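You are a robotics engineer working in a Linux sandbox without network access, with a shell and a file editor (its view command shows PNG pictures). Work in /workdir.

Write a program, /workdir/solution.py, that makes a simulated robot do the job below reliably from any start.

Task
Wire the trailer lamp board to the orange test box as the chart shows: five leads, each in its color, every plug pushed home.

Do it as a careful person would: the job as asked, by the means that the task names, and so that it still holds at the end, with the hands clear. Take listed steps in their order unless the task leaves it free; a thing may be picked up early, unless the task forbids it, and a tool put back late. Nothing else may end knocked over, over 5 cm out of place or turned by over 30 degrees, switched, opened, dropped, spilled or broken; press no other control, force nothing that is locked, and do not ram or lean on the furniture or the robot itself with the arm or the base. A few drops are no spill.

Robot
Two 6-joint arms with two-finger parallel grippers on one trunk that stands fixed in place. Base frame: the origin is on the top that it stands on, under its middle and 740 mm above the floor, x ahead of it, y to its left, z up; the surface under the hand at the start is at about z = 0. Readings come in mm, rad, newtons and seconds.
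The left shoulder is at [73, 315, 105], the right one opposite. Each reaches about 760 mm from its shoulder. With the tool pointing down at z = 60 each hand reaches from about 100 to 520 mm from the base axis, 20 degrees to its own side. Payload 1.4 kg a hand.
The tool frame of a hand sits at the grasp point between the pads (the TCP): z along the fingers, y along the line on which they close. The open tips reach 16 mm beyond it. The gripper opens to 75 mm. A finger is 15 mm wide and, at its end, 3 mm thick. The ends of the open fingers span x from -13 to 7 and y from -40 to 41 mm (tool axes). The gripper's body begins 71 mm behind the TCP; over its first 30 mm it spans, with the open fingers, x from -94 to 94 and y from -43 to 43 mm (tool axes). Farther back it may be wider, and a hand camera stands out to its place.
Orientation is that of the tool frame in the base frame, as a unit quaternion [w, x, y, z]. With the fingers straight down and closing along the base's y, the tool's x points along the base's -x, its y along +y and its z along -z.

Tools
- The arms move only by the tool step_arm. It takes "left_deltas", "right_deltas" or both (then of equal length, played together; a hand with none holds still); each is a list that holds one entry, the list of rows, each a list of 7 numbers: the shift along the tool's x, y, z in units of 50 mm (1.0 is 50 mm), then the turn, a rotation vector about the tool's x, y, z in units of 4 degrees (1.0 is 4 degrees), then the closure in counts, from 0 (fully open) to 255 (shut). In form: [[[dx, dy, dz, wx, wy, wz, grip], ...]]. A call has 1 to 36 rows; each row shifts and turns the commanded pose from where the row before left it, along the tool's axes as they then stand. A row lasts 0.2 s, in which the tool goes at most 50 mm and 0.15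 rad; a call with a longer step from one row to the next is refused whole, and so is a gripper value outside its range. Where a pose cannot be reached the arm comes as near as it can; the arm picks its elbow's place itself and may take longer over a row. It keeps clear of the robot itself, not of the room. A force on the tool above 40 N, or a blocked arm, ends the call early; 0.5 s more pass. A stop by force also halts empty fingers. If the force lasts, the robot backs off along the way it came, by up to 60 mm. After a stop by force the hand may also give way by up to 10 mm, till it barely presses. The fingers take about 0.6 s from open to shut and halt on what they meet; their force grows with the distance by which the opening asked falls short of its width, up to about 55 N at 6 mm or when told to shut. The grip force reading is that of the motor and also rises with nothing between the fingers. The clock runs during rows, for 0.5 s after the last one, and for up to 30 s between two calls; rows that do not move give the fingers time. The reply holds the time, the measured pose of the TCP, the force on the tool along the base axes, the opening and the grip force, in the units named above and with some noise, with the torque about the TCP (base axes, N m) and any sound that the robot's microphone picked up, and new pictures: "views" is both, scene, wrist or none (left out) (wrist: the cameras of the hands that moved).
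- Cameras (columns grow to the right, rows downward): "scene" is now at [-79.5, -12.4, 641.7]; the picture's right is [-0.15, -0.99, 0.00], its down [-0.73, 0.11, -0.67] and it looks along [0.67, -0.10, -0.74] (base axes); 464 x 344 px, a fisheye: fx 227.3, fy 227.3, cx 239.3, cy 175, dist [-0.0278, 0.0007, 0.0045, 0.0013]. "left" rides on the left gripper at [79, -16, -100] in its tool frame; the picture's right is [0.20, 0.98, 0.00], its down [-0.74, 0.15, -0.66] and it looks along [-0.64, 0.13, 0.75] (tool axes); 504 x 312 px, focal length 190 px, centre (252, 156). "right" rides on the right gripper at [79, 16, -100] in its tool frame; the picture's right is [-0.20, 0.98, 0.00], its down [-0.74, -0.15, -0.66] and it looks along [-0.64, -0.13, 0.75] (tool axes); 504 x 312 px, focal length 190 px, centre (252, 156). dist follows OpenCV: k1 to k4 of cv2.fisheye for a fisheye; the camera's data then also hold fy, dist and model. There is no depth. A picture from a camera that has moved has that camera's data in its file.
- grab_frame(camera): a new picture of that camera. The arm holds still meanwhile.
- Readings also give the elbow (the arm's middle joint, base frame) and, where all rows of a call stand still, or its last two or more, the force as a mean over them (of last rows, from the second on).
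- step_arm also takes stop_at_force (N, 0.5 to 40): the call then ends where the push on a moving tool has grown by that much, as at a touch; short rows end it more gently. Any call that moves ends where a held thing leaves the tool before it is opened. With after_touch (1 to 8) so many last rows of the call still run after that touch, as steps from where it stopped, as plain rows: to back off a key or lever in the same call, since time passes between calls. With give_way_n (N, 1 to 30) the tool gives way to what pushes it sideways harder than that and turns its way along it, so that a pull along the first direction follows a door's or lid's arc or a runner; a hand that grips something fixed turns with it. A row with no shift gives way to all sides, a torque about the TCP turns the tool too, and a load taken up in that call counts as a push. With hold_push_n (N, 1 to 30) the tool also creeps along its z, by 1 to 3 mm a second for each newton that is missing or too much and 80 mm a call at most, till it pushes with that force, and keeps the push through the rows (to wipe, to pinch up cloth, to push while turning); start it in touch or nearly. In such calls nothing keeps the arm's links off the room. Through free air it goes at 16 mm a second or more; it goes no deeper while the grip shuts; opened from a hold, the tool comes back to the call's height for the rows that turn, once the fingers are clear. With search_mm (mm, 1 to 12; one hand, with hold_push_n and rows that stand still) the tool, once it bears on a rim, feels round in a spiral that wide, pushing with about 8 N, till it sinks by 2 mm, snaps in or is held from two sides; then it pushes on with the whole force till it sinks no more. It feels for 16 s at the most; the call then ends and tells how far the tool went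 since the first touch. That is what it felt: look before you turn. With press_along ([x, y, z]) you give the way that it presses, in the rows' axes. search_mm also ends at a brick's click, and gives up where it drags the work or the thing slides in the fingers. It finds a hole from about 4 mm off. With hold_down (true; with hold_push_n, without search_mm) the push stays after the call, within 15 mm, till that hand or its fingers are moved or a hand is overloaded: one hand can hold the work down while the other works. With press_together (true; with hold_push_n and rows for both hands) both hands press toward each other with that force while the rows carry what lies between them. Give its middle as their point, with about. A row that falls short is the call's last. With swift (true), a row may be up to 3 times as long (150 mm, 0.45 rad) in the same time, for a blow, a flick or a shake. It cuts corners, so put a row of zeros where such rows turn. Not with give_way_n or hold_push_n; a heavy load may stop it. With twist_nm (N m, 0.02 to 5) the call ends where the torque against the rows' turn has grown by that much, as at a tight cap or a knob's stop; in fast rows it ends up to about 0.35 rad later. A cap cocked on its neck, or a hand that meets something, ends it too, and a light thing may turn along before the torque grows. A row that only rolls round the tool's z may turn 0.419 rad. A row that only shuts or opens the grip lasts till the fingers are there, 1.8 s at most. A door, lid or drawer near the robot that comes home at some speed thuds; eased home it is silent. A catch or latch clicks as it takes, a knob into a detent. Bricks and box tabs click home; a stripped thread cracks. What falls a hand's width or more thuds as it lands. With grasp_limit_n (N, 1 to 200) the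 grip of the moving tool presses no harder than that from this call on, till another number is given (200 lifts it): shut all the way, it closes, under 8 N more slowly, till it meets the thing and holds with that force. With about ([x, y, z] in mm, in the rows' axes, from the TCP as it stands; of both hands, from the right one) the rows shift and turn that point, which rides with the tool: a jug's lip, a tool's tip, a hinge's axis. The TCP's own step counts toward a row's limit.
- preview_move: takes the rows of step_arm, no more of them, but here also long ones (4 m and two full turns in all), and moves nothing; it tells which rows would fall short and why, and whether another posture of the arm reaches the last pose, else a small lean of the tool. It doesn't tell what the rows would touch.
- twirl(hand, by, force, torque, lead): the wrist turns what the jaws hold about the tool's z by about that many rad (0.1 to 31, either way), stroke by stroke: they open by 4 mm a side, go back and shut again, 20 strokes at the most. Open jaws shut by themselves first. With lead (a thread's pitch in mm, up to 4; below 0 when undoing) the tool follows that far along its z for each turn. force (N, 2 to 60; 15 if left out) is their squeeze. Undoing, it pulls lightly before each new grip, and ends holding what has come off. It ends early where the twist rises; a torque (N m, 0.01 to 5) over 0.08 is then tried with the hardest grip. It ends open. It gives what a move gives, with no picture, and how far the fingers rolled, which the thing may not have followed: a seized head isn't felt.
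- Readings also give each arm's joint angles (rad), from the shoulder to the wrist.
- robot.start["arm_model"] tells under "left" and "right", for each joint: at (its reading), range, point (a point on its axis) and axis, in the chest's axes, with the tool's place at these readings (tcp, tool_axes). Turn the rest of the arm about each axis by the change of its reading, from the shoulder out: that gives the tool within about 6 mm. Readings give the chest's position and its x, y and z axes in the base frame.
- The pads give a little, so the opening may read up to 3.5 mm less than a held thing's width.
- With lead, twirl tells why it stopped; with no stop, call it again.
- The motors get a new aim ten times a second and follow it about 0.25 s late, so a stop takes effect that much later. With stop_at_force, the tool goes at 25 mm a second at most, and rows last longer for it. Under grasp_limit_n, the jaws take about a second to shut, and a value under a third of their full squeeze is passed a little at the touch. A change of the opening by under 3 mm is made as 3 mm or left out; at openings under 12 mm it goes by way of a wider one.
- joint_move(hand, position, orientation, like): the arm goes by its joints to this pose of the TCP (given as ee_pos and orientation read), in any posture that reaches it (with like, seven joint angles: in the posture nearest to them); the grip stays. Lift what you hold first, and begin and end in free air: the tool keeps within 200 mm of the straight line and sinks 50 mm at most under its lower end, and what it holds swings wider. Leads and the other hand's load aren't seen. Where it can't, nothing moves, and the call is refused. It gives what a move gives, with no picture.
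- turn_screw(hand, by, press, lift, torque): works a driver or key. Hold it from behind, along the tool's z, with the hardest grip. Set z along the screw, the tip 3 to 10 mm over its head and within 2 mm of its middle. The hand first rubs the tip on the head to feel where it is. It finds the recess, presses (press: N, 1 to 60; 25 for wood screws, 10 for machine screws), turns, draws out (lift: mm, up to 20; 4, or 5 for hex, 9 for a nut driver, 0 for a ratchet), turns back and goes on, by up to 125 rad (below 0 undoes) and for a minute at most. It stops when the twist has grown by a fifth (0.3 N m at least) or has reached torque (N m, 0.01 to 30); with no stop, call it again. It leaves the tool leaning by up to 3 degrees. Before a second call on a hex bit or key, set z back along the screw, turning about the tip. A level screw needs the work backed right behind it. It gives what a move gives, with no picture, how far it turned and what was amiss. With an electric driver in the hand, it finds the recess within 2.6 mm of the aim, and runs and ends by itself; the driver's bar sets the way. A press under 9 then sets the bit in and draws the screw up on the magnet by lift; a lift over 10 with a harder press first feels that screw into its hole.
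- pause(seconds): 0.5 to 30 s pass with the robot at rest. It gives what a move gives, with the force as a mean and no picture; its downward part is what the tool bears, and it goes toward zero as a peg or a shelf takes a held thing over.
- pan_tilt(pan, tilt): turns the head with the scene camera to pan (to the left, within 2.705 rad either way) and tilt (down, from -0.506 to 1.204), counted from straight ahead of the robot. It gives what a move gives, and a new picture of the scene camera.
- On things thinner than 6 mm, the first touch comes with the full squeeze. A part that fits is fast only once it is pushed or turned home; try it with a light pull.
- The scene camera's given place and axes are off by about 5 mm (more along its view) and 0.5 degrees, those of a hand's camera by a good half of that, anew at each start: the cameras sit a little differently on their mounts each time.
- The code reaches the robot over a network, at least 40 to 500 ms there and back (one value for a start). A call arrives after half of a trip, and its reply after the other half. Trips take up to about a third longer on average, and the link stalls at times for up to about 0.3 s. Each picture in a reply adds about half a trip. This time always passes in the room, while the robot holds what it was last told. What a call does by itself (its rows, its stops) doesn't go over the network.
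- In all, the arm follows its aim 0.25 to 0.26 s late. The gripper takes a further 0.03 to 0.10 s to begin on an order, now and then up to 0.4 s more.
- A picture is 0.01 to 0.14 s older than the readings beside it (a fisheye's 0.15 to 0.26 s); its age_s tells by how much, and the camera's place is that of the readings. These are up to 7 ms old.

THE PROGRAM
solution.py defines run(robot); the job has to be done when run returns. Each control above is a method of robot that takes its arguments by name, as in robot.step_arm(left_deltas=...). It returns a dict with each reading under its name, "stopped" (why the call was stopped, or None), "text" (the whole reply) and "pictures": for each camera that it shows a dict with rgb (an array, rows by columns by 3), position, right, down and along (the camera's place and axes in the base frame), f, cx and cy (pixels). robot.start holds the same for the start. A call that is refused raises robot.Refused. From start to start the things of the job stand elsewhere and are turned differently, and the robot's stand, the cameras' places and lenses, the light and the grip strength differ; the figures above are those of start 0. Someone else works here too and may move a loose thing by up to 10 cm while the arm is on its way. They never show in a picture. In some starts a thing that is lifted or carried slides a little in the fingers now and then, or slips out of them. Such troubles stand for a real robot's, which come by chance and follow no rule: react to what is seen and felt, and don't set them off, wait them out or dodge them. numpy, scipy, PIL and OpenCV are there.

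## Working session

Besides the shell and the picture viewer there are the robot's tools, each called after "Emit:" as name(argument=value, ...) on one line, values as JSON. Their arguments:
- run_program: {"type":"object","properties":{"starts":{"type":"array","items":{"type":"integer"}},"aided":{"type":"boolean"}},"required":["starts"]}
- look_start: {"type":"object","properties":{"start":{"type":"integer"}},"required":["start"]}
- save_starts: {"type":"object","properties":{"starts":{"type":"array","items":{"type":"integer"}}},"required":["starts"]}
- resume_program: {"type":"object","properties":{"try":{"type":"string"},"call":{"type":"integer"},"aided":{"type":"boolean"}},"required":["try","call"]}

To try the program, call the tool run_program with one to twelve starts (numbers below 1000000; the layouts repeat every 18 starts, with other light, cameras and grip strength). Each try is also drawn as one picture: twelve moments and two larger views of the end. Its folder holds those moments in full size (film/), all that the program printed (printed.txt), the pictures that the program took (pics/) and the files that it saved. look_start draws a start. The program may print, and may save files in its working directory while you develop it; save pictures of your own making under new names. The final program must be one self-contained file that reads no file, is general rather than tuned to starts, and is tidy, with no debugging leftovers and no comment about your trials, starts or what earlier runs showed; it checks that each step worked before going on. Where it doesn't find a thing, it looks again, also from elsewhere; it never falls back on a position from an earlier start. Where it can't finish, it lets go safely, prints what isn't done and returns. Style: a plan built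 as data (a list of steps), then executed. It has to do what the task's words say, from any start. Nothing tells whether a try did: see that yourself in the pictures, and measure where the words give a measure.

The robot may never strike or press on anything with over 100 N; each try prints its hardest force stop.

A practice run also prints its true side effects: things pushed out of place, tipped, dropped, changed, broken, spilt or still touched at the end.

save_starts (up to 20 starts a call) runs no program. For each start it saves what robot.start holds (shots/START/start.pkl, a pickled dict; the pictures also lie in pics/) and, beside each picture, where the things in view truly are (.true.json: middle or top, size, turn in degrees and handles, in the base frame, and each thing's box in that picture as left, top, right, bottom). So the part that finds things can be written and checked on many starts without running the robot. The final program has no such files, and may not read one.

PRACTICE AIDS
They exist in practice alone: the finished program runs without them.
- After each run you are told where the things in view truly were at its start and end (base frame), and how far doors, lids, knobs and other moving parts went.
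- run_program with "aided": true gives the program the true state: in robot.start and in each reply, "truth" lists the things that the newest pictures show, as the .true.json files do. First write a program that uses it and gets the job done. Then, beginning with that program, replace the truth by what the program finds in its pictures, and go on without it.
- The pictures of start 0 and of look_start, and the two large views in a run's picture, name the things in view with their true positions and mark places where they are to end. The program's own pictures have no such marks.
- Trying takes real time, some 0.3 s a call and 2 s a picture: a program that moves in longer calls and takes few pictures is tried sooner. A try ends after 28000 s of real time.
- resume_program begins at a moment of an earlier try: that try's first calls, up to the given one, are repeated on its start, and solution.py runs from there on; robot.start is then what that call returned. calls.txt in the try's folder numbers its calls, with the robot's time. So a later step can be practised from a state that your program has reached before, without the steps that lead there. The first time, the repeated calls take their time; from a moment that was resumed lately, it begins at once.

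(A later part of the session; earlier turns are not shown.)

```bash
cd /workdir && cat src/g_work.py src/h_run.py
```

```text
# ---------------------------------------------------------------- looking for plugs

def viewpoints(bench, hand, spots):
    """Joint angles from which a hand's camera looks down on the bench, and which of some spots it then sees well."""
    x = RANDOM.uniform([130, -1.9, 100, -0.7, 0.0, -1.9], [620, 1.9, 210, 0.7, 1.0, 1.9], (6000, 6))
    position = hand.chain.base + np.c_[x[:, 0] * np.cos(x[:, 1]), x[:, 0] * np.sin(x[:, 1]), x[:, 2]]
    T = leaning(position, x[:, 1] + x[:, 3], x[:, 4], x[:, 5])
    q, room = hand.joints(T)
    q, T = q[room > 0.15], T[room > 0.15]
    good = (bench.clearance(hand, q) > 40) & (bench.apart(hand, q) > 40) & (bench.over_cords(hand, q) > 30)
    q, T = q[good], T[good]
    sight = (T @ hand.mount)[:, None, :3, 3] - spots
    return q, in_clear_view(hand, T, spots) & (size(sight) < 330) & (sight[..., 2] > 0.62 * size(sight))


def scan(bench, hands, spots, weights, most):
    """Yields pictures, each with its hand, that cover the likeliest spots first."""
    weights = weights.copy()
    for _ in range(most):
        hand = min(hands, key=lambda hand: size(spots[weights.argmax()] - hand.chain.base))
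        if not bench.other(hand).kind:
            bench.park(bench.other(hand))
        q, sees = viewpoints(bench, hand, spots)
        best = np.argmax(sees @ weights / (1 + 0.15 * size(q - hand.q)))
        weights[weights.argmax()] *= 0.5
        weights[sees[best]] *= 0.1
        bench.travel(hand, q[best])
        yield hand, hand.look()


def loose_plugs(bench, hand, picture, colour):
    """The plugs of a colour that lie on the table, each with its score."""
    sight = PlugSight(picture, colour, hand.table)
    found = [(score, plug) for score, plug in sight.lying()
             if bench.off_panels(middle(plug)) > 3 and size(middle(plug) - hand.chain.base) < 640]
    note('look', hand, sight, *[plug for _, plug in found])  #dev
    return found


def bench_spots(bench):
    spots = level_grid(RADIUS, (-10, -700), (600, 900), 35).reshape(-1, 3)
    reach = np.min([size(spots - hand.chain.base) for hand in bench.hands], 0)
    return spots[(reach > 110) & (reach < 590) & (bench.off_panels(spots) > 10)]


def survey_leads(bench):
    """Notes where each lead's plugs lie."""
    spots, best = bench_spots(bench), {}
    aside = np.abs(spots[:, 1] - bench.box.place[1])
    weights = np.exp(-((aside - 420) / 190) ** 4 - ((spots[:, 0] - 350) / 220) ** 4)
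    for hand in bench.hands:
        own = (spots[:, 1] > bench.box.place[1]) == (hand is bench.left)
        for _, picture in scan(bench, [hand], spots[own], weights[own], 3):
            for colour in COLOURS:
                for score, plug in loose_plugs(bench, hand, picture, colour):
                    if score > best.get(colour, 0):
                        best[colour], bench.last_seen[colour] = score, middle(plug)
    say('survey', {c: (float(round(best[c], 2)), bench.last_seen[c][:2].round().tolist()) for c in best})  #dev


def neighbours(hand, picture, plug):
    """How much of the table is taken up by cords and plugs: beside the sleeve and beside the pin, on the left and on the right."""
    level = pose(plug[:3, 3]) @ about(2, np.arctan2(plug[1, 2], plug[0, 2]))
    likes = np.max([likeness(picture.rgb, colour, hand.table) for colour in COLOURS], 0)
    return np.array([[sample(likes, picture.project(apply(level, [[a, side * b, 0] for a in along for b in across]))[None]).mean()
                      for side in (1, -1)]
                     for along, across in ((range(-26, -5, 2), range(11, 19, 2)), (range(3, 18, 2), range(6, 15, 2)))])


def find_plug(bench, grips, most):
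    """A loose plug of the lead at hand, with the best of some grips (hand, kind, cost) for it and the hand's pose."""
    spots, ways = bench_spots(bench), []
    weights = 0.004 + np.exp(-(size(spots - bench.last_seen.get(bench.colour, spots.mean(0))) / 90) ** 2)
    for count, (viewer, picture) in enumerate(scan(bench, [hand for hand, _, _ in grips], spots, weights, most)):
        for score, plug in loose_plugs(bench, viewer, picture, bench.colour):
            crowd = neighbours(viewer, picture, plug).max(1)
            for hand, kind, extra in grips:
                cost, T = plan_pick(bench, hand, plug, kind == "pin")
                cost += extra + 10 * crowd[int(kind == "pin")] + 40 * short(score, 0.42) + 3 * RANDOM.random()
                ways.append((cost, hand, kind, plug, T))
        if ways and min(way[0] for way in ways) < 14 + 4 * count:
            say('found', bench.colour, 'views', count + 1, 'costs', np.sort([way[0] for way in ways])[:4])  #dev
            return min(ways, key=lambda way: way[0])[1:]
    say('costs', np.sort([way[0] for way in ways])[:4])  #dev
    raise Trouble(f"no {bench.colour} plug is seen where it can be taken")


# ---------------------------------------------------------------- taking and passing plugs

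def between_pads(hand, plug):
    """The hold that closing the fingers on a plug gives."""
    local = inv(hand.pose) @ plug
    return pose(local[:3, 3] * [1, 0, 1]) @ about(1, angle_of(local))


def measure_hold(hand, colour):
    """Updates how the plug sits between the pads; the camera tells little of its distance and angle."""
    sight, guess = hand.sight(colour), hand.pose @ hand.hold
    plug, score = fit_plug([sight], guess, (3, 0.4, 3, 0.01, 0.02, 0))
    wide, wide_score = fit_plug([sight], guess, (8, 0.4, 8, 0.01, 0.03, 0))
    if wide_score > score + 0.08:
        plug, score = wide, wide_score
    ray = unit(plug[:3, 3] - sight.picture.camera[:3, 3])
    plug = pose(0.7 * ray * ((guess - plug)[:3, 3] @ ray)) @ plug
    note('hold', hand, sight, plug)  #dev
    say('   hold', hand.side, 'score', round(score, 2), 'off', (inv(guess) @ plug)[:3, 3], 'angle', np.degrees([angle_of(hand.hold), angle_of(inv(hand.pose) @ plug)]), hand.opening)  #dev
    if score > 0.22:
        hand.hold = inv(hand.pose) @ plug


def grips(hand, kind):
    return 0.8 < hand.opening < 4.5 if kind == "pin" else 9.5 < hand.opening < 13.8


def pick(bench, hand, kind, plug, T):
    """Takes a plug off the table, by its pin or its sleeve."""
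    colour, by_pin = bench.colour, kind == "pin"
    say('pick', colour, hand.side, kind, plug[:3, 3], plug[:2, 2], 'angle', np.degrees(angle_of(inv(T) @ plug)).round(), 'tilt', np.degrees(T[2, 1]).round())  #dev
    bench.last_seen[colour] = middle(plug)
    if not bench.other(hand).kind:
        bench.park(bench.other(hand))
    hand.open_to(30)
    bench.travel(hand, hand.joints(raised(T, 45))[0])
    link = inv(plug) @ T
    for height, least in ((14, 0.27), (4, 0)):
        sight = hand.sight(colour)
        seen, score = fit_plug([sight], plug, (0, 4, 4, 0.1, 0, 0), pull=0.002)
        note('pick', hand, sight, seen)  #dev
        say('   seen', round(score, 2), (inv(plug) @ seen)[:3, 3])  #dev
        if score < least:
            raise Trouble(f"the {colour} plug is no longer where it was seen")
        if score > 0.27:
            plug, picture = seen, sight.picture
        hand.line(raised(plug @ link, height))
    crowd = neighbours(hand, picture, plug)[0] > 0.45
    width = 18 if by_pin else 24
    aside = np.cross(UP, plug[:3, 2]) * (int(crowd[1]) - int(crowd[0])) * (width / 2 - (4 if by_pin else 5.5))
    say('   crowd', neighbours(hand, picture, plug).ravel() * 10, aside)  #dev
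    hand.open_to(width)
    tips = [[x, side * (hand.opening / 2 + 3), 15.3] for x in (-5.7, 6.1) for side in (1, -1)]
    for _ in range(3):
        goal = pose(aside) @ plug @ link
        hand.settle(raised(goal, 12 if crowd.any() else 4))
        hand.press(raised(goal, -2), 1.5)
        eye, rise = picture.camera[:3, 3], apply(hand.pose, tips)[:, 2].min() + 0.8 + RADIUS - plug[2, 3]
        plug = pose((plug[:3, 3] - eye) * np.clip(rise, -4, 4) / (plug[2, 3] - eye[2])) @ plug
        miss = (inv(pose(aside) @ plug) @ hand.pose @ inv(link))[:3, 3]
        say('   down', 'rise', rise.round(1), 'miss', miss)  #dev
        if abs(miss[2]) < (1.7 if by_pin else 4) and abs(miss[1]) < 4:
            break
        hand.line(raised(hand.pose, 5), free=False)
    else:
        hand.press(raised(pose(aside) @ plug @ link, -2), 1.5)
    hold = between_pads(hand, plug)
    hand.open_to(0)
    say('   closed', hand.opening)  #dev
    if not grips(hand, kind):
        raise Trouble(f"the {hand.side} hand missed the {colour} plug")
    hand.hold, hand.kind = hold, kind
    hand.line(raised(plug @ link, 45))


def hoist(bench, hand):
    """Lifts the held end till the lead hangs free."""
    bench.travel(hand, aloft(hand, hand.pose[:3, 3]), pace=22)
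    peek(bench, 'hoisted', hand)  #dev


def lay_out(bench, hand):
    """Lets the lead's free end down on bare table within the right hand's reach."""
    if not bench.other(hand).kind:
        bench.park(bench.other(hand))
    hoist(bench, hand)
    spot, path = plan_laying(bench, hand)
    bench.travel(hand, aloft(hand, spot), pace=20)
    bench.robot.pause(seconds=2)
    peek(bench, 'high', hand)  #dev
    hand.follow(path, pace=16)
    peek(bench, 'low', hand)  #dev
    bench.last_seen[bench.colour] = spot


def release(bench, hand):
    """Opens a hand and withdraws it along its fingers, so that no cord stays round them."""
    hand.hold = hand.kind = None
    hand.open_to(26)
    for _ in range(2):
        try:
            hand.line(backed(hand.pose, 45), pace=20)
        except Trouble:
            bench.ease_off(hand)
    bench.park(hand)


def put_down(bench, hand):
    """Lays the held plug on the nearest bare table and lets go."""
    spots = bench_spots(bench)
    q, room = reaching(hand, spots + 35 * UP)
    cost = (1000 * short(room, 0.12) + size(spots - hand.pose[:3, 3]) + 3 * short(bare(bench, spots), 50)
            + 5 * short(bench.clearance(hand, q, 3), 30) + 5 * short(bench.apart(hand, q), 40) + 3 * short(bench.slack(hand, hand.forward(q)), 170))
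    with suppress(Trouble):
        bench.travel(hand, q[cost.argmin()], pace=22)
    bench.last_seen[bench.colour] = hand.pose[:3, 3] * [1, 1, 0]
    release(bench, hand)


def take_lead(bench):
    """Takes either end of the lead off the table."""
    hand, *way = find_plug(bench, [(bench.right, "pin", 0), (bench.left, "sleeve", 4), (bench.right, "sleeve", 8)], 12)
    pick(bench, hand, *way)
    if hand.kind == "pin":
        hoist(bench, hand)


def take_loose_end(bench):
    pick(bench, *find_plug(bench, [(bench.right, "pin", 0)], 3))


def take_other_end(bench):
    lay_out(bench, bench.left)
    take_loose_end(bench)


def move_lead(bench):
    lay_out(bench, bench.right)
    drop_right(bench)


def drop_left(bench):
    put_down(bench, bench.left)


def drop_right(bench):
    put_down(bench, bench.right)


def hand_over(bench):
    """Passes the plug from the right hand, which has it by the pin, to the left, which takes the sleeve from the back."""
    giver, taker, colour, hold = bench.right, bench.left, bench.colour, hold_behind(rad(25))
    anchors = [panel.sockets()[index, 1] for panel, index in bench.own_sockets()]
    given, roll = plan_meeting(bench, hold, np.array([bench.box.place[0] - 70, max(anchors + [bench.box.place[1]]) - 160, 180]))
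    link = about(2, roll) @ inv(hold)
    bench.park(taker)
    bench.travel(giver, giver.joints(given)[0], pace=22)
    taker.open_to(34)
    for _ in range(3):
        sights = []
        bench.travel(taker, taker.joints(backed(giver.pose @ giver.hold @ link, 50))[0])
        for distance in (12, 0):
            sights.append(taker.sight(colour))
            giver.note(taker.reply)
            expected = giver.pose @ giver.hold
            plug, score = fit_plug(sights, expected, (3, 3, 3, 0.05, 0.05, 0))
            wide, wide_score = fit_plug(sights, expected, (7, 7, 7, 0.15, 0.15, 0))
            if wide_score > score + 0.1:
                plug, score = wide, wide_score
            note('take', taker, sights[-1], plug)  #dev
            say('   seen', round(score, 2), (inv(expected) @ plug)[:3, 3], np.degrees(turn_of(inv(expected) @ plug)))  #dev
            if not grips(giver, "pin"):
                raise Trouble(f"the {colour} plug slipped out of the right hand")
            plug = plug if score > 0.25 else expected
            if plug[:3, 2] @ expected[:3, 2] < np.cos(rad(12)):
                giver.hold = between_pads(giver, plug)
                raise Trouble(f"the {colour} plug has turned in the right hand")
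            taker.line(backed(plug @ link, distance))
        taker.settle(plug @ link)
        taken = between_pads(taker, plug)
        taker.open_to(0)
        say('   closed', taker.opening)  #dev
        if grips(taker, "back"):
            break
        taker.open_to(34)
        taker.line(backed(taker.pose, 50))
    else:
        raise Trouble(f"the left hand can't take the {colour} plug over")
    giver.open_to(14)
    giver.hold, giver.kind, taker.hold, taker.kind = None, None, taken, "back"
    giver.line(backed(giver.pose, 45))
    measure_hold(taker, colour)
    bench.park(giver)


# ---------------------------------------------------------------- setting plugs

class Seat:
    """The left hand's work at one socket. Places are those of the pin's tip as the arm reads them."""

    def __init__(self, bench, panel, index):
        self.bench, self.hand, self.socket = bench, bench.left, panel.sockets()[index]
        self.turn, self.top = plan_insertion(bench, self.hand, self.hand.hold, self.socket)
        self.tip = apply(self.hand.hold, [0, 0, PIN])
        self.axes = about(2, self.turn)[:3, :2].T

    def over(self, height, aside=(0, 0), tilt=(0, 0)):
        mouth = pose(self.socket + aside @ self.axes, tilt @ self.axes)
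        return mouth @ upright((PIN + height) * UP, self.turn) @ inv(self.hand.hold)

    @property
    def place(self):
        return apply(self.hand.pose, self.tip)

    def aim(self):
        """Comes down over the socket as the camera shows it."""
        for height, reach in ((30, 22), (8, 0), (3, 0)):
            picture = self.hand.look()
            if not self.bench.inspect(picture):
                self.hand.line(self.over(self.top - PIN))
                raise Trouble("things on the bench have changed")
            rings = find_rings(picture, self.socket[2], self.socket - reach - 12, self.socket + reach + 12)
            near = [ring for ring in rings if size(ring - self.socket) < reach]
            centre, share = fit_ring(picture, near[0] if near else self.socket)
            note('hover', self.hand, PlugSight(picture, 'blue', self.hand.table), self.hand.pose @ self.hand.hold)  #dev
            say('   socket', (centre - self.socket)[:2], round(share, 2), len(near))  #dev
            if share > 0.5:
                self.socket = centre
            self.hand.line(self.over(height))

    def touch(self, aside):
        """Sets the tip down; gives how deep it sank and, if the ring shows, the way from the tip to its centre."""
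        self.hand.settle(self.over(2, aside), self.tip)
        self.hand.press(self.over(-3, aside), 4, self.tip)
        picture = self.hand.look()
        centre, share = fit_ring(picture, self.place - aside @ self.axes)
        depth, miss = self.socket[2] - self.place[2], centre - self.place
        note('touch', self.hand, PlugSight(picture, 'blue', self.hand.table), self.hand.pose @ self.hand.hold)  #dev
        say('   sunk', round(depth, 1), 'aside', np.array(aside), 'miss', self.axes @ miss, round(share, 2), np.array(self.hand.reply['left_ft_force']))  #dev
        return depth, miss + aside @ self.axes if share > 0.5 else np.zeros(3)

    def enter(self):
        """Feels the panel's level beside the hole, then tries the hole till the pin sinks in."""
        for _ in range(3):
            depth, miss = self.touch(np.array([0, 5.0]))
            self.socket = self.socket + miss + (2.5 - depth) * UP
            self.hand.line(self.over(3, (0, 5)), free=False)
            if abs(depth - 2.5) < 3:
                break
        for attempt in range(16):
            depth, miss = self.touch(RANDOM.normal(0, [2, 0.7]) * np.clip(attempt / 5 - 0.6, 0, 1.3))
            if depth > 4.7:
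                self.socket = np.r_[self.place[:2], self.socket[2]]
                return True
            self.socket = self.socket + 0.7 * np.clip(miss, -4, 4)
            self.hand.line(self.over(3), free=False)
        return False

    def push_home(self):
        """Pushes till the plug snaps in, rocking it if it binds."""
        rocks = [rad(lean) * np.array([np.cos(way), np.sin(way)]) for lean in (3, 6) for way in rad([90, 270, 0, 180])]
        self.hand.snapped = False
        for force, tilt in [(8, (0, 0)), (14, (0, 0))] + [(14, tilt) for tilt in rocks]:
            with suppress(Trouble):
                self.hand.press(self.over(-PIN, tilt=tilt), force, self.tip)
            say('   pushed', force, np.degrees(tilt), self.hand.snapped, self.place - self.socket, np.array(self.hand.reply['left_ft_force']))  #dev
            if self.hand.snapped:
                break
        self.hand.press(self.over(-PIN), 0, self.tip)
        say('   eased', self.place - self.socket)  #dev
        return self.hand.snapped


def insert(bench):
    """Sets the plug that the left hand holds in the next of its sockets, pushes it home and lets go."""
    hand, colour = bench.left, bench.colour
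    panel, index = next(seat for seat in bench.seats(colour) if seat not in bench.plugged)
    seat = Seat(bench, panel, index)
    if bench.right.kind:
        bench.travel(bench.right, plan_waiting(bench, np.array([hand.pose, seat.over(seat.top - PIN), seat.over(0)])), pace=22)
    bench.travel(hand, hand.joints(seat.over(seat.top - PIN))[0], pace=22)
    peek(bench, 'top', hand)  #dev
    seat.aim()
    if not (seat.enter() and seat.push_home()):
        hand.line(seat.over(seat.top - PIN), free=False)
        raise Trouble(f"the {colour} plug doesn't go home in the {panel.name}")
    leave = seat.over(seat.top - PIN)
    hand.open_to(28)
    hand.hold = hand.kind = None
    bench.plugged[panel, index] = colour
    hand.line(backed(hand.pose, 30))
    note('after', hand, hand.sight(colour), upright(seat.socket))  #dev
    say('   truth', [(t['centre'], t['tilt']) for t in hand.reply.get('truth') or [] if t['name'] == colour + ' bullet plug'])  #dev
    hand.line(leave, pace=20)
    bench.inspect(hand.look())


def check_wiring(bench):
    """Looks over all sockets once more."""
    sockets = np.vstack([panel.sockets() for panel in bench.panels])
    for _, picture in scan(bench, [bench.left], sockets, np.ones(len(sockets)), 3):
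        bench.inspect(picture)
        note('check', bench.left, PlugSight(picture, 'blue', bench.left.table))  #dev


def withdraw(bench):
    for hand in bench.hands:
        bench.park(hand)


def unplug(bench):
    """Draws the end that is set out again, to get at the other by lifting the lead."""
    hand, colour, (panel, index) = bench.left, bench.colour, bench.own_sockets()[0]
    bench.park(bench.right)
    hand.hold = hold_behind(rad(25))
    seat = Seat(bench, panel, index)
    hand.open_to(28)
    bench.travel(hand, hand.joints(seat.over(seat.top - PIN))[0])
    hand.line(backed(seat.over(-PIN), 30))
    sight = hand.sight(colour)
    plug, score = fit_plug([sight], upright(seat.socket, seat.turn), (4, 4, 0, 0, 0, 0))
    note('unplug', hand, sight, plug)  #dev
    say('   seen', round(score, 2), plug[:3, 3] - seat.socket)  #dev
    if score > 0.25:
        seat.socket = plug[:3, 3]
    hand.line(seat.over(-PIN))
    hand.settle(seat.over(-PIN))
    hand.open_to(0)
    if not grips(hand, "back"):
        raise Trouble(f"the left hand missed the {colour} plug")
    for force in (6, 12, 18, 24):
        hand.press(seat.over(-PIN + 4), -force, seat.tip)
        say('   pulled', force, seat.place - seat.socket, np.array(hand.reply['left_ft_force'])); peek(bench, 'pulled', hand)  #dev
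        if seat.place[2] > seat.socket[2]:
            break
    else:
        hand.press(seat.over(-PIN), 0, seat.tip)
        raise Trouble(f"the {colour} plug doesn't come out")
    del bench.plugged[panel, index]
    hand.kind = "back"
    hand.line(seat.over(seat.top - PIN), free=False)


# ---------------------------------------------------------------- the job

# The way of one lead. A step is due when the state is as given: how the left hand and the right hand hold the lead,
# and how many of its ends are set. Further steps for the same state are taken only if the ones before failed.
ROUTE = [
    ((None, None, 0), take_lead),
    ((None, "sleeve", 0), move_lead),
    (("sleeve", None, 0), take_other_end), (("sleeve", None, 0), take_other_end), (("sleeve", None, 0), drop_left),
    (("sleeve", "pin", 0), drop_left),
    ((None, "pin", 0), hand_over), ((None, "pin", 0), hand_over), ((None, "pin", 0), drop_right),
    (("back", None, 0), take_other_end), (("back", None, 0), take_other_end), (("back", None, 0), take_other_end),
    (("back", None, 0), drop_left),
    (("back", "pin", 0), insert), (("back", "pin", 0), insert), (("back", "pin", 0), drop_left),
    ((None, "pin", 1), hand_over), ((None, "pin", 1), hand_over), ((None, "pin", 1), drop_right),
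    (("back", None, 1), insert), (("back", None, 1), insert), (("back", None, 1), drop_left),
    ((None, None, 1), take_loose_end), ((None, None, 1), unplug),
]
ROUNDS = 5
IDLE = (None, None, 0)
PREPARATION = [(None, None, calibrate)] * 3 + [(None, IDLE, survey_leads)]


def make_plan(bench):
    """Steps of (colour, state, action): the leads on the right first, near leads before those beyond them; then a check,
    and all that again for what is still missing."""
    places = {colour: bench.last_seen.get(colour, np.array([900, 900, 0])) for colour in CHART}
    order = sorted(CHART, key=lambda colour: (places[colour][1] > bench.box.place[1], places[colour][0]))
    wiring = [(colour, state, action) for colour in order for state, action in ROUTE * ROUNDS]
    return wiring + [(None, IDLE, check_wiring)] + wiring + [(None, IDLE, withdraw)] * 3


def take_stock(bench):
    """After a trouble: hands that hold nothing open and withdraw."""
    for hand in bench.hands:
        hand.send(np.zeros((1, 6)))
        if hand.kind and not grips(hand, hand.kind):
            bench.last_seen[bench.colour] = hand.pose[:3, 3] * [1, 1, 0]
            hand.kind = None
    for hand in bench.hands:
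        if not hand.kind:
            with suppress(Trouble):
                release(bench, hand)


def execute(bench, steps):
    for colour, state, action in steps:
        try:
            if colour != bench.colour:
                for hand in bench.hands:
                    if hand.kind:
                        put_down(bench, hand)
                bench.colour = colour
            if state == bench.state:
                say('STEP', colour, state, action.__name__, round(bench.left.reply['time_s'])); save(bench, f's{len(LOG)}')  #dev
                action(bench)
        except (Trouble, bench.robot.Refused, ValueError, IndexError) as trouble:
            print(f"{action.__name__}: {trouble}")
            say('TROUBLE', trouble, '' if isinstance(trouble, Trouble) else traceback.format_exc())  #dev
            take_stock(bench)


def run(robot):
    bench = Bench(robot)
    execute(bench, PREPARATION)
    save(bench, 'cal')  #dev
    if bench.state:
        execute(bench, make_plan(bench))
    missing = [f"the {colour} plug in {CHART[colour]} of the {panel.name}"
               for colour in CHART for panel, index in bench.seats(colour) if (panel, index) not in bench.plugged]
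    print("Not done: " + "; ".join(missing) if missing else "All five leads are wired.")
    say('END', len(bench.plugged), bench.left.reply['time_s'], round(time.process_time()))  #dev
```

```bash
cd /workdir && cat src/b_pic.py src/c_plug.py; cat dev/st.py dev/o.sh dev/lib.py dev/ed.py
```

```text
# ---------------------------------------------------------------- pictures

class Picture:
    """A hand camera's picture, with the joint readings and the camera's pose."""

    def __init__(self, data, camera, q=None):
        self.rgb, self.camera, self.q = data["rgb"], camera, q
        self.f, self.centre = data["f"], np.array([data["cx"], data["cy"]])

    def project(self, points, camera=None):
        local = apply(inv(self.camera if camera is None else camera), points)
        return local[..., :2] / np.maximum(local[..., 2:], 1) * self.f + self.centre

    def on_level(self, pixels, height):
        """Where the lines of sight through these pixels meet a level plane."""
        rays = np.insert((pixels - self.centre) / self.f, 2, 1, -1) @ self.camera[:3, :3].T
        eye = self.camera[:3, 3]
        return eye + rays * (height - eye[2]) / np.minimum(rays[..., 2:], -1e-3)

    def holds(self, pixels, margin=2):
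        return np.all((pixels > margin) & (pixels < 2 * self.centre - margin), -1)


def sample(image, pixels):
    """The image's values at an array of places, given as rows by columns by two."""
    return cv2.remap(image.astype(np.float32, copy=False), (pixels - 0.5).astype(np.float32), None, cv2.INTER_CUBIC,
                     borderMode=cv2.BORDER_REPLICATE)


def level_grid(height, low, high, step):
    x, y = np.meshgrid(np.arange(low[0], high[0], step), np.arange(low[1], high[1], step), indexing="ij")
    return np.stack([x, y, np.full(x.shape, height)], -1).astype(float)


def find_rings(picture, height, low, high):
    """Centres of the white rings round empty sockets, on a level plane between two corners."""
    step, half = 0.75, 15
    grid = level_grid(height, low, high, step)
    pixels = picture.project(grid)
    grey = sample(picture.rgb.min(2), pixels)
    radius = step * np.hypot(*np.mgrid[-half:half + 1, -half:half + 1])
    ring = cv2.GaussianBlur(((radius > 2.2) & (radius < 7.6)).astype(np.float32), (0, 0), 1.3)
    match = np.pad(cv2.matchTemplate(grey, ring, cv2.TM_CCOEFF_NORMED), half)
    contrast = cv2.filter2D(grey, -1, (ring - ring.mean()) / ring.var() / ring.size)
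    peaks = (match == cv2.dilate(match, np.ones((15, 15)))) & (match > 0.78) & (contrast > 50) & picture.holds(pixels, 10)
    rings = []
    for i, j in np.argwhere(peaks):
        lines = np.array([match[i - 1:i + 2, j], match[i, j - 1:j + 2]])
        rings.append(grid[i, j] + step * np.r_[(lines @ [1, 0, -1]) / (lines @ [2, -4, 2]), 0])
    return np.reshape(rings, (-1, 3))


def fit_ring(picture, centre):
    """A ring's centre near a guess and at its height, by the outer edge alone, and the share of that edge that shows."""
    angles = rad(np.arange(0, 360, 10))
    rim, grey = np.c_[np.cos(angles), np.sin(angles), 0 * angles], picture.rgb.min(2).astype(np.float32)

    def edge(shifts):
        inner, outer = [sample(grey, picture.project(centre + shifts[:, None] * [1, 1, 0] + radius * rim)) for radius in (6.6, 8.5)]
        return inner - outer

    shift, _ = maximise(lambda shifts: np.sqrt(np.maximum(edge(shifts), 0)).mean(1), np.zeros(3), [3, 3, 1], rounds=9)
    return centre + shift * [1, 1, 0], np.mean(edge(shift[None]) > 30)


FINGER_OUTLINE = np.array([[7.3, 6.0, -5.7], [6.1, 2.7, 14.8], [6.1, 0.3, 15.1], [-5.7, 0.0, 15.3], [-18.7, 0.0, -0.7]])


def place_by_fingers(pictures, mount, opening):
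    """The camera's pose on the hand, from the dark outline that the open fingers have in all pictures."""
    grey = np.percentile([p.rgb.max(2) for p in pictures], 75, axis=0).astype(np.float32)
    steps = np.linspace(0, 4, 41)
    outline = np.stack([np.interp(steps, range(5), column) for column in FINGER_OUTLINE.T], -1) + [0, opening / 2, 0]

    def contrast(shifts):
        total = -size(shifts) ** 2 / 50
        for side in (1, -1):
            pixels = pictures[0].project(outline * [1, side, 1], pose(shifts) @ mount)
            outward = side * unit(np.gradient(pixels, axis=1))[..., ::-1] * [-1, 1]
            total = total + np.mean([sample(grey, pixels + reach * outward) - sample(grey, pixels - reach * outward)
                                     for reach in (0.6, 1.5)], (0, 2))
        return total

    shift, score = maximise(contrast, np.zeros(3), [4, 4, 4], rounds=12, count=500)
    if score < 40:
        raise Trouble("the fingers don't stand out in the pictures")
    return pose(shift) @ mount


# ---------------------------------------------------------------- plugs
# A plug's frame lies in the middle of the sleeve's front face, with z along the pin.

SLEEVE, RADIUS, PIN = 28.0, 6.5, 14.0
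TAIL, CORD = np.array([0.0, 0.0, -38.0]), 330.0

# Log ratios red/green and blue/green against the bare table's, how far each may be off, the least brightness,
# and how sharply such a plug stands out from the table.
COLOURS = {
    "white": ((-0.19, 0.23), (0.09, 0.13), 110, 1.8),
    "brown": ((0.26, -0.02), (0.15, 0.20), 45, 0.85),
    "yellow": ((-0.02, -1.00), (0.14, 0.60), 70, 1.4),
    "green": ((-0.90, -0.30), (0.50, 0.40), 35, 1.15),
    "blue": ((-0.65, 0.88), (0.45, 0.45), 45, 1.3),
}


def chroma(rgb):
    logs = np.log(np.maximum(rgb, 0, dtype=np.float32) + 4)
    return logs[..., [0, 2]] - logs[..., [1]]


def likeness(rgb, colour, table):
    """How much each pixel looks like a lead of this colour, from 0 to 1."""
    centre, spread, least, _ = COLOURS[colour]
    smooth = cv2.GaussianBlur(rgb.astype(np.float32), (0, 0), 0.6)
    off = size((chroma(smooth) - table - centre) / spread)
    return (np.clip((smooth.max(2) - least) / 30 + 0.5, 0, 1) / (1 + off ** 4)).astype(np.float32)


def plug_edges():
    """Places on a plug's outline (along, across, toward the eye), their outward ways, weights and kinds."""
    edges = []
    for side in (1, -1):
        edges += [(along, side * RADIUS, 0, 0, side, 1.0, 0) for along in np.linspace(-25, -1.5, 10)]
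        edges += [(along, side * radius, 0, 0, side, 0.5, 0) for along, radius in ((-32, 3.3), (-35, 2.9))]
        edges += [(0, side * RADIUS * np.sin(a), RADIUS * np.cos(a), 1, 0, 1.0, 1) for a in (0.3, 0.55, 0.8, 1.05)]
        edges += [(-SLEEVE, side * 6.2 * np.sin(a), 6.2 * np.cos(a), -1, 0, 1.0, 2) for a in (0.85, 1.1)]
        edges += [(along, side * 1.9, 0, 0, side, 0.8, 3) for along in (4, 6.5, 9, 11.5)]
    edges.append((PIN, 0, 0, 1, 0, 2.5, 3))
    return np.array(edges)


EDGES = plug_edges()


class PlugSight:
    """Scores poses of a plug of one colour against a picture."""

    def __init__(self, picture, colour, table):
        self.picture, self.contrast = picture, COLOURS[colour][3]
        rgb = picture.rgb.astype(np.float32)
        self.like = likeness(rgb, colour, table)
        metal = np.clip((rgb[..., 2] - 0.85 * np.exp(table[1] - table[0]) * rgb[..., 0] - 15) / 30, 0, 1)
        self.rgb, self.kinds = rgb, np.dstack([self.like, cv2.GaussianBlur(metal.astype(np.float32), (0, 0), 0.6)])

    def score(self, plugs, blur=1.0):
        along, across, toward, out_along, out_across, weight, kind = EDGES.T
        local = inv(self.picture.camera) @ plugs
        front, axis = local[:, None, :3, 3], local[:, None, :3, 2]
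        side = unit(np.cross(axis, front))
        facing = np.sign(-(axis * front).sum(-1))
        toward = toward * np.where(kind == 2, facing, 1)
        points = front + along[:, None] * axis + across[:, None] * side + toward[..., None] * np.cross(axis, side)
        outward = out_along[:, None] * axis + out_across[:, None] * side
        pixels = self.picture.project(points, np.eye(4))
        way = self.picture.project(points + outward, np.eye(4)) - pixels
        scale = size(way)[..., None] + 1e-6
        way = blur * way / scale
        step = size(sample(self.rgb, pixels + 0.8 * way) - sample(self.rgb, pixels - 0.8 * way))
        depth = np.where(kind[:, None] == 3, np.minimum(1.5 * scale / blur, 2.0), np.minimum(3.5 * scale / blur, 2.0))
        inner, outer = sample(self.kinds, pixels - depth * way), sample(self.kinds, pixels + 2.0 * way)
        inner, outer = [np.where(kind == 3, values[..., 1], values[..., 0]) for values in (inner, outer)]
        belongs = inner * (1 - np.where(kind == 1, 0.3, 0.9) * outer) * self.picture.holds(pixels)
        return (belongs * (0.3 + np.log1p(step / 20)) / 1.5) @ weight / weight.sum() / self.contrast

    def patch(self, plugs, along, across):
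        """The likeness on a grid that lies along each plug and faces the camera."""
        local = inv(self.picture.camera) @ plugs
        front, axis = local[:, None, :3, 3], local[:, None, :3, 2]
        grid = np.array(list(product(along, across)))
        pixels = self.picture.project(front + grid[:, :1] * axis + grid[:, 1:] * unit(np.cross(axis, front)), np.eye(4))
        return (sample(self.like, pixels) * self.picture.holds(pixels)).reshape(-1, len(along), len(across))

    def credit(self, plugs):
        """How much each looks like a whole plug: solid, wider than its tail, with a cord behind it and none in front."""
        solid = self.patch(plugs, np.linspace(-24, -7, 6), (-3.5, 0, 3.5)).mean((1, 2))
        beside = self.patch(plugs, np.linspace(-36, 6, 8), (-11, 11)).mean((1, 2))
        cord = self.patch(plugs, (-34, -39, -44, -49), np.linspace(-6, 6, 7)).max(2).mean(1)
        ahead = self.patch(plugs, (19, 22, 25, 28), np.linspace(-5, 5, 7)).max(2).mean(1)
        return np.clip(solid, 0, 1) ** 2 * (1 - beside) * (0.6 + 0.4 * cord) * (1 - 0.5 * ahead)

    def lying(self, height=RADIUS):
        """All plugs that lie level at a height, each with its score, the best first."""
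        picture = self.picture
        thick = cv2.distanceTransform((self.like > 0.4).astype(np.uint8), cv2.DIST_L2, 5)
        rows, columns = np.nonzero((thick == cv2.dilate(thick, np.ones((5, 5)))) & (thick > 1.9))
        points = picture.on_level(np.c_[columns, rows] + 0.5, height)
        radii = thick[rows, columns] * apply(inv(picture.camera), points)[:, 2] / picture.f
        heading, slide, shift = np.reshape(np.meshgrid(rad(np.arange(0, 360, 8)), np.arange(4, 25, 3), (-2, 0, 2)), (3, -1))
        ways = about(2, heading) @ about(1, np.pi / 2) @ pose(np.c_[0 * slide, shift, slide])
        found, tried, kept = [], [], []
        for point in points[(radii > 3.3) & (radii < 13) & (size(points - picture.camera[:3, 3]) < 380)]:
            if any(size(point - other) < 9 for other in tried):
                continue
            tried.append(point)
            starts = pose(point) @ ways
            scores = self.score(starts, 2.0) * self.credit(starts)
            if scores.max() > 0.17:
                plug, score = fit_plug([self], starts[scores.argmax()], (0, 2, 3, 0.12, 0, 0), pull=0.002)
                found.append((score * self.credit(plug[None])[0], plug))
        for score, plug in sorted(found, key=lambda item: -item[0]):
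            if score > 0.27 and not any(overlap(plug, other) for _, other in kept):
                kept.append((score, plug))
        return kept


def fit_plug(sights, guess, spread, pull=0.01):
    """The plug's pose that suits some pictures best; spread: shifts along and turns about the guess's x, y and z."""
    def poses(x):
        return guess @ pose(x[:, :3] * spread[:3], x[:, 3:] * spread[3:])

    def score(x, blur):
        return np.mean([sight.score(poses(x), blur) for sight in sights], 0)

    x = np.zeros(6)
    for blur, width in ((2.0, 1.0), (1.0, 0.25)):
        x, _ = maximise(lambda x: score(x, blur) - pull * size(x) ** 2, x, [width] * 6, rounds=7)
    return poses(x[None])[0], score(x[None], 1.0)[0]


def middle(plug):
    return apply(plug, [0, 0, -SLEEVE / 2])


def overlap(plug, other):
    body = [[0, 0, -6], [0, 0, -14], [0, 0, -22]]
    return size(apply(plug, body)[:, None] - apply(other, body)).min() < 9.5
import re,sys,glob,collections
import numpy as np
# usage: st.py runprefix : summary of steps, troubles and insertions
tot=collections.Counter(); taps=[]; pushes=[]
for d in sorted(glob.glob(f'/workdir/runs/{sys.argv[1]}_start*')):
    try: txt=open(d+'/out.txt').read()
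    except OSError: continue
    parts=re.split(r'\n(?=\[\d+\] STEP)',txt); line=[]
    for p in parts[1:]:
        m=re.match(r'\[(\d+)\] STEP (\w+) \((.*?)\) (\w+)',p); t=re.search(r'\[(\d+)\] TROUBLE (.*)',p)
        tot[m[4]]+=1
        if t:
            why=re.sub(r'white|brown|yellow|green|blue','X',t[2])[:48]; tot[m[4]+': '+why]+=1; line.append(f'{t[1]} {m[2]} {m[4]}')
        if m[4]=='insert' and 'sunk' in p: taps.append(p.count(' sunk ')); pushes.append(p.count(' pushed '))
    e=re.search(r'END (.*)',txt); print(d.split('_')[-1],'END',e[1][:12] if e else 'TRACEBACK' if 'Traceback' in txt else '...','|',', '.join(line)[:int(sys.argv[2]) if len(sys.argv)>2 else 300])
for k in sorted(tot): print('  ',tot[k],k)
print('taps',dict(sorted(collections.Counter(taps).items()))); print('pushes',dict(sorted(collections.Counter(pushes).items())))
#!/bin/sh
# usage: o.sh RUN from to [pattern]
grep -vE "stops so far: [0-9]+, the hardest at [0-9]+ N$|heard: snap$" /workdir/runs/$1/out.txt | awk -F'[][]' -v a=${2:-0} -v b=${3:-99999} '$2>=a && $2<=b' | grep -E "${4:-.}" | sed 's/  */ /g; s/\[ /[/g; s/ \]/]/g' | cut -c1-${W:-170}
import pickle,sys,glob,json; sys.path.insert(0,'/workdir/dev')
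from mont import mont
import numpy as np
np.set_printoptions(precision=2,suppress=True,linewidth=200)
def src(*names):
    return '\n'.join(open(f).read() for f in sorted(glob.glob('/workdir/src/*.py')) if not names or f.split('/')[-1][0] in names)
def start(i): return pickle.load(open(f'/workdir/shots/{i}/start.pkl','rb'))
def log(run): return pickle.load(open(glob.glob(f'/workdir/runs/{run}*/log.pkl')[0],'rb'))
def zoom(rgb,c,h,k,lines=(),dots=(),gamma=1):
    import cv2
    x,y=np.round(c).astype(int); M=np.array([[k,0,(h-x+.5)*k-.5],[0,k,(h-y+.5)*k-.5]],float)
    im=cv2.warpAffine(rgb,M,(int(2*h*k),int(2*h*k)),flags=cv2.INTER_CUBIC); im=(255*(im/255.)**gamma).astype(np.uint8)
    f=lambda u:np.round(((np.asarray(u)-[x-h,y-h])*k-.5)*16).astype(np.int32)
    for l in lines: cv2.polylines(im,[f(l)],False,(0,255,255),1,cv2.LINE_AA,4)
    for d,col in zip(dots,[(255,0,255),(0,255,255),(255,255,0),(255,0,0)]):
        for u in d: cv2.circle(im,tuple(map(int,f(u))),16,col,-1,cv2.LINE_AA,4)
    return im
def topic(d):
    p=Picture.__new__(Picture); p.__dict__.update(d); return p
def tplugs(truth,colour=''):
    out=[]
    for t in truth or []:
        if 'plug' in t['name'] and t['name'].startswith(colour):
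            a=np.radians(t['yaw']+90); out.append((t['name'].split()[0],np.array(t['centre'],float),np.array([np.cos(a),np.sin(a),0]),t))
    return out
def plug_lines(p,P):
    l=inv(p.camera)@P; f,a=l[:3,3],l[:3,2]; s=unit(np.cross(a,f)); t=np.cross(a,s); ph=np.linspace(-np.pi/2,np.pi/2,12)[:,None]
    arc=6.5*(np.sin(ph)*s+np.cos(ph)*t); fc=np.sign(-a@f); rear=6.5*(np.sin(ph)*s+fc*np.cos(ph)*t)
    L=[np.vstack([f+arc,(f-28*a+rear)[::-1],f+arc[:1]]),np.array([f+2*s,f+2*s+14*a,f-2*s+14*a,f-2*s])]
    return [p.project(x,np.eye(4)) for x in L]
def tablecol(pics):
    c=np.vstack([chroma(p.rgb[:100:3,::3]).reshape(-1,2) for p in pics]); return np.median(c,0)
def bench_of(run,name='cal'):
    class R:
        start=log(run)['start']; Refused=KeyError
        def joint_move(s,**k): return s.start
    b=Bench(R()); d=pickle.load(open(glob.glob(f'/workdir/runs/{run}*/{name}.pkl')[0],'rb'))
    for h,s in zip(b.hands,d['hands']): h.__dict__.update(s)
    b.box.place,b.board.place=d['places']; return b
def jq(r,side): return np.array(r[side+'_joint angles'])[Chain.JOINTS]
def edit(p,*pairs):
    p='/workdir/'+p; s=open(p).read()
    for a,b in pairs:
        assert s.count(a)==1,(p,a,s.count(a))
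        s=s.replace(a,b)
    open(p,'w').write(s)
def swap(p,first,nxt,text):
    p='/workdir/'+p; s=open(p).read(); a=s.index(first); b=s.index(nxt,a+1) if nxt else len(s)
    open(p,'w').write(s[:a]+text+s[b:])
```

```bash
cd /workdir && ls runs | tail -15; python dev/st.py 026 70 | cut -c1-400 | head -120
```

```text
025_start16
025_start7
025_start9
026_start10
026_start11
026_start12
026_start13
026_start14
026_start15
026_start16
026_start17
026_start6
026_start7
026_start8
026_start9
start10 END 4 3619.0 397 | 233 brown take_other_end, 263 brown insert, 398 white take_other_end, 
start11 END 10 2794.2 27 | 86 green move_lead, 181 green take_other_end, 201 green take_other_end
start12 END 10 2022.4 21 | 257 brown insert, 361 white take_other_end, 728 blue take_other_end
start13 END 10 3306.1 36 | 78 brown take_lead, 149 brown take_other_end, 457 white insert, 459 wh
start14 END 10 2277.2 27 | 236 green take_other_end, 407 white insert, 409 white insert, 415 whit
start15 END 10 2719.7 36 | 125 green take_other_end, 274 brown insert, 752 white insert, 756 whit
start16 END 10 2910.0 31 | 256 brown insert, 258 brown insert, 393 blue take_other_end, 593 white
start17 END 10 1973.6 16 | 541 white take_other_end, 561 white take_other_end
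start6 END 8 3478.8 389 | 251 brown insert, 418 white insert, 420 white insert, 465 white insert
start7 END 10 2034.2 22 | 131 green take_other_end, 327 brown hand_over, 465 white insert, 570 y
start8 END 10 3219.7 45 | 82 brown take_lead, 112 brown hand_over, 123 brown hand_over, 194 brow
start9 END 10 3607.8 32 | 422 white insert, 424 white insert, 468 white insert, 470 white insert
   12 check_wiring
   76 drop_left
   1 drop_left: the left arm was stopped: out of reach 
   1 drop_left: the left arm was stopped: stopped in row 21 (lef
   4 drop_right
   165 hand_over
   1 hand_over: something holds the left hand back 
   7 hand_over: the X plug has turned in the right hand 
   1 hand_over: the X plug slipped out of the right hand 
   2 hand_over: the left arm was stopped: out of reach 
   2 hand_over: the left hand can't reach its goal 
   1 hand_over: the right arm finds no free way 
   1 hand_over: the right arm was stopped: stopped in row 8 (rig
   194 insert
   3 insert: something holds the left hand back 
   2 insert: the X plug doesn't go home in the lamp board 
   65 insert: the right arm finds no free way 
   7 insert: the right arm was stopped: out of reach 
   1 insert: things on the bench have changed 
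   2 move_lead
   1 move_lead: the right arm was stopped: out of reach 
   12 survey_leads
   103 take_lead
   5 take_lead: no X plug is seen where it can be taken 
   2 take_lead: something holds the left hand back 
   9 take_lead: something holds the right hand back 
   3 take_lead: the X plug is no longer where it was seen 
   1 take_lead: the right arm was stopped: stopped in row 14 (ri
   10 take_lead: the right hand missed the X plug 
   4 take_loose_end
   2 take_loose_end: no X plug is seen where it can be taken 
   1 take_loose_end: the right arm was stopped: out of reach 
   178 take_other_end
   25 take_other_end: no X plug is seen where it can be taken 
   4 take_other_end: the X plug is no longer where it was seen 
   23 take_other_end: the right hand missed the X plug 
   3 unplug
   36 withdraw
taps {2: 59, 3: 37, 4: 14, 5: 6, 6: 2, 8: 1, 17: 1}
pushes {0: 2, 1: 47, 2: 58, 3: 3, 4: 5, 6: 3, 10: 2}
```

```bash
cd /workdir && python dev/st.py 026 900 | head -12 | cut -c1-900; sh dev/o.sh 026_start9 380 425 | head -50
```

```text
start10 END 4 3619.0 397 | 233 brown take_other_end, 263 brown insert, 398 white take_other_end, 440 white take_other_end, 510 white insert, 514 white insert, 573 white insert, 575 white insert, 621 white insert, 623 white insert, 663 white insert, 665 white insert, 719 blue take_other_end, 744 blue take_other_end, 767 blue take_lead, 788 blue take_lead, 809 blue take_lead, 836 blue take_lead, 997 yellow take_other_end, 1017 yellow take_other_end, 1037 yellow take_other_end, 1059 yellow take_lead, 1084 yellow take_lead, 1105 yellow take_lead, 1178 white insert, 1180 white insert, 1227 white insert, 1231 white insert, 1238 white drop_left, 1251 white hand_over, 1272 white take_lead, 1317 white take_lead, 1343 blue take_lead, 1368 blue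 take_lead, 1393 blue take_lead, 1418 blue take_lead, 1443 blue take_lead, 1468 yellow take_lead, 1498 yellow take_lead, 1541 yellow take_lead, 1568 yellow t
start11 END 10 2794.2 27 | 86 green move_lead, 181 green take_other_end, 201 green take_other_end, 342 brown take_lead, 452 brown hand_over, 596 yellow take_other_end, 785 white insert, 787 white insert, 836 white insert, 838 white insert
start12 END 10 2022.4 21 | 257 brown insert, 361 white take_other_end, 728 blue take_other_end
start13 END 10 3306.1 36 | 78 brown take_lead, 149 brown take_other_end, 457 white insert, 459 white insert, 508 white insert, 510 white insert, 557 white take_other_end, 600 white take_other_end, 626 white insert, 628 white insert, 672 white insert, 674 white insert, 730 white insert, 732 white insert, 774 yellow take_other_end, 817 yellow hand_over, 857 yellow take_other_end, 939 yellow hand_over, 960 yellow take_loose_end, 1259 blue hand_over, 1361 white take_other_end
start14 END 10 2277.2 27 | 236 green take_other_end, 407 white insert, 409 white insert, 415 white drop_left, 420 white hand_over, 425 white hand_over, 595 yellow take_other_end
start15 END 10 2719.7 36 | 125 green take_other_end, 274 brown insert, 752 white insert, 756 white insert, 803 white insert, 805 white insert, 856 white take_other_end, 885 white insert, 932 white hand_over, 943 white hand_over, 974 white hand_over, 994 white hand_over, 1012 white take_loose_end, 1056 white take_other_end
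start16 END 10 2910.0 31 | 256 brown insert, 258 brown insert, 393 blue take_other_end, 593 white take_other_end, 772 yellow take_other_end, 792 yellow take_other_end, 832 yellow take_lead, 898 yellow take_other_end, 918 yellow take_other_end, 938 yellow take_other_end, 1011 yellow take_other_end, 1049 yellow insert, 1053 yellow insert, 1065 yellow hand_over
start17 END 10 1973.6 16 | 541 white take_other_end, 561 white take_other_end
start6 END 8 3478.8 389 | 251 brown insert, 418 white insert, 420 white insert, 465 white insert, 467 white insert, 514 white insert, 516 white insert, 564 white insert, 566 white insert, 603 white take_other_end, 634 white take_other_end, 662 white insert, 664 white insert, 703 yellow take_other_end, 734 yellow take_other_end, 890 yellow insert, 1080 blue take_other_end, 1144 blue take_other_end, 1164 blue take_other_end, 1184 blue take_other_end, 1399 white take_lead, 1433 white take_lead, 1460 white take_lead, 1494 white take_lead, 1509 white take_lead
start7 END 10 2034.2 22 | 131 green take_other_end, 327 brown hand_over, 465 white insert, 570 yellow take_other_end, 637 yellow take_other_end
start8 END 10 3219.7 45 | 82 brown take_lead, 112 brown hand_over, 123 brown hand_over, 194 brown insert, 720 blue insert, 769 white take_lead, 863 white insert, 865 white insert, 908 white insert, 910 white insert, 963 white take_other_end, 990 white take_other_end, 1032 white insert, 1034 white insert, 1083 white insert, 1085 white insert, 1159 white insert, 1161 white insert, 1213 white insert, 1215 white insert, 1256 white insert, 1258 white insert
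start9 END 10 3607.8 32 | 422 white insert, 424 white insert, 468 white insert, 470 white insert, 516 white insert, 518 white insert, 557 white take_other_end, 587 white take_other_end, 608 white take_other_end, 633 white take_lead, 1024 yellow insert, 1089 yellow insert, 1106 yellow take_loose_end, 1168 yellow take_other_end, 1207 yellow take_other_end, 1512 white insert
[380] STEP white ('sleeve', 'pin', 0) drop_left 876
[385] STEP white (None, 'pin', 0) hand_over 925
[385] meet -90 cost [10.6 10.6 11. 11.] [223. -12. 173.] roll 117.0 pin [0.7 -0.3 -0.6] giver [-0.3 0.7 -0.6] taker [0.3 -0.4 -0.9]
[390] seen 0.51 [0.1 -0. 1.5] [0.3 -0.4 -0.]
[392] seen 0.43 [0.4 -0.9 3.4] [-0.4 -0.7 -0.]
[393] settle [0.8] 
[394] closed 11.5
[397] hold left score 0.42 off [0. 0.7 -0.9] angle [25. 25.1] 11.5
[398] STEP white ('back', None, 0) take_other_end 957
[401] peek hoisted [213. -11. 517.] lean 74.0 [([203, -18, 514], 67), ([220, -53, 181], 51)]
[401] laying 6.2 [355. -262.] 112.0 [262. -29. 119.] 160.0
[404] peek high [284. -126. 518.] lean 84.0 [([276, -134, 515], 76), ([290, -166, 184], 50)]
[407] peek low [260. -28. 118.] lean 4.0 [([251, -32, 110], 24), ([373, -234, 7], 90)]
[409] found white views 1 costs [2.8]
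[409] pick white right pin [392.2 -228.4 6.5] [0.9 0.5] angle -90.0 tilt 0.0
[412] seen 0.82 [-0. 1.1 -1.]
[414] seen 0.77 [-0. -0.6 0.2]
[415] crowd [1.1 1.1 1. 1.] [-0. 0. 0.]
[419] settle [2.1 1.9 1.2 0.7] 
[420] down rise 1.8 miss [1.3 -0.4 0.9]
[421] closed 2.0
[422] STEP white ('back', 'pin', 0) insert 994
[422] insertion cost 0.8 turn -60.0 outward -14.0 100
[422] waiting 17.0 [175. 120. 130.] [159. 143. 136.]
[422] TROUBLE the right arm finds no free way 
[424] STEP white ('back', 'pin', 0) insert 1025
[424] insertion cost 0.8 turn -60.0 outward -14.0 100
[424] waiting 15.8 [153. 112. 66.] [168. 203. 163.]
[424] TROUBLE the right arm finds no free way 
```

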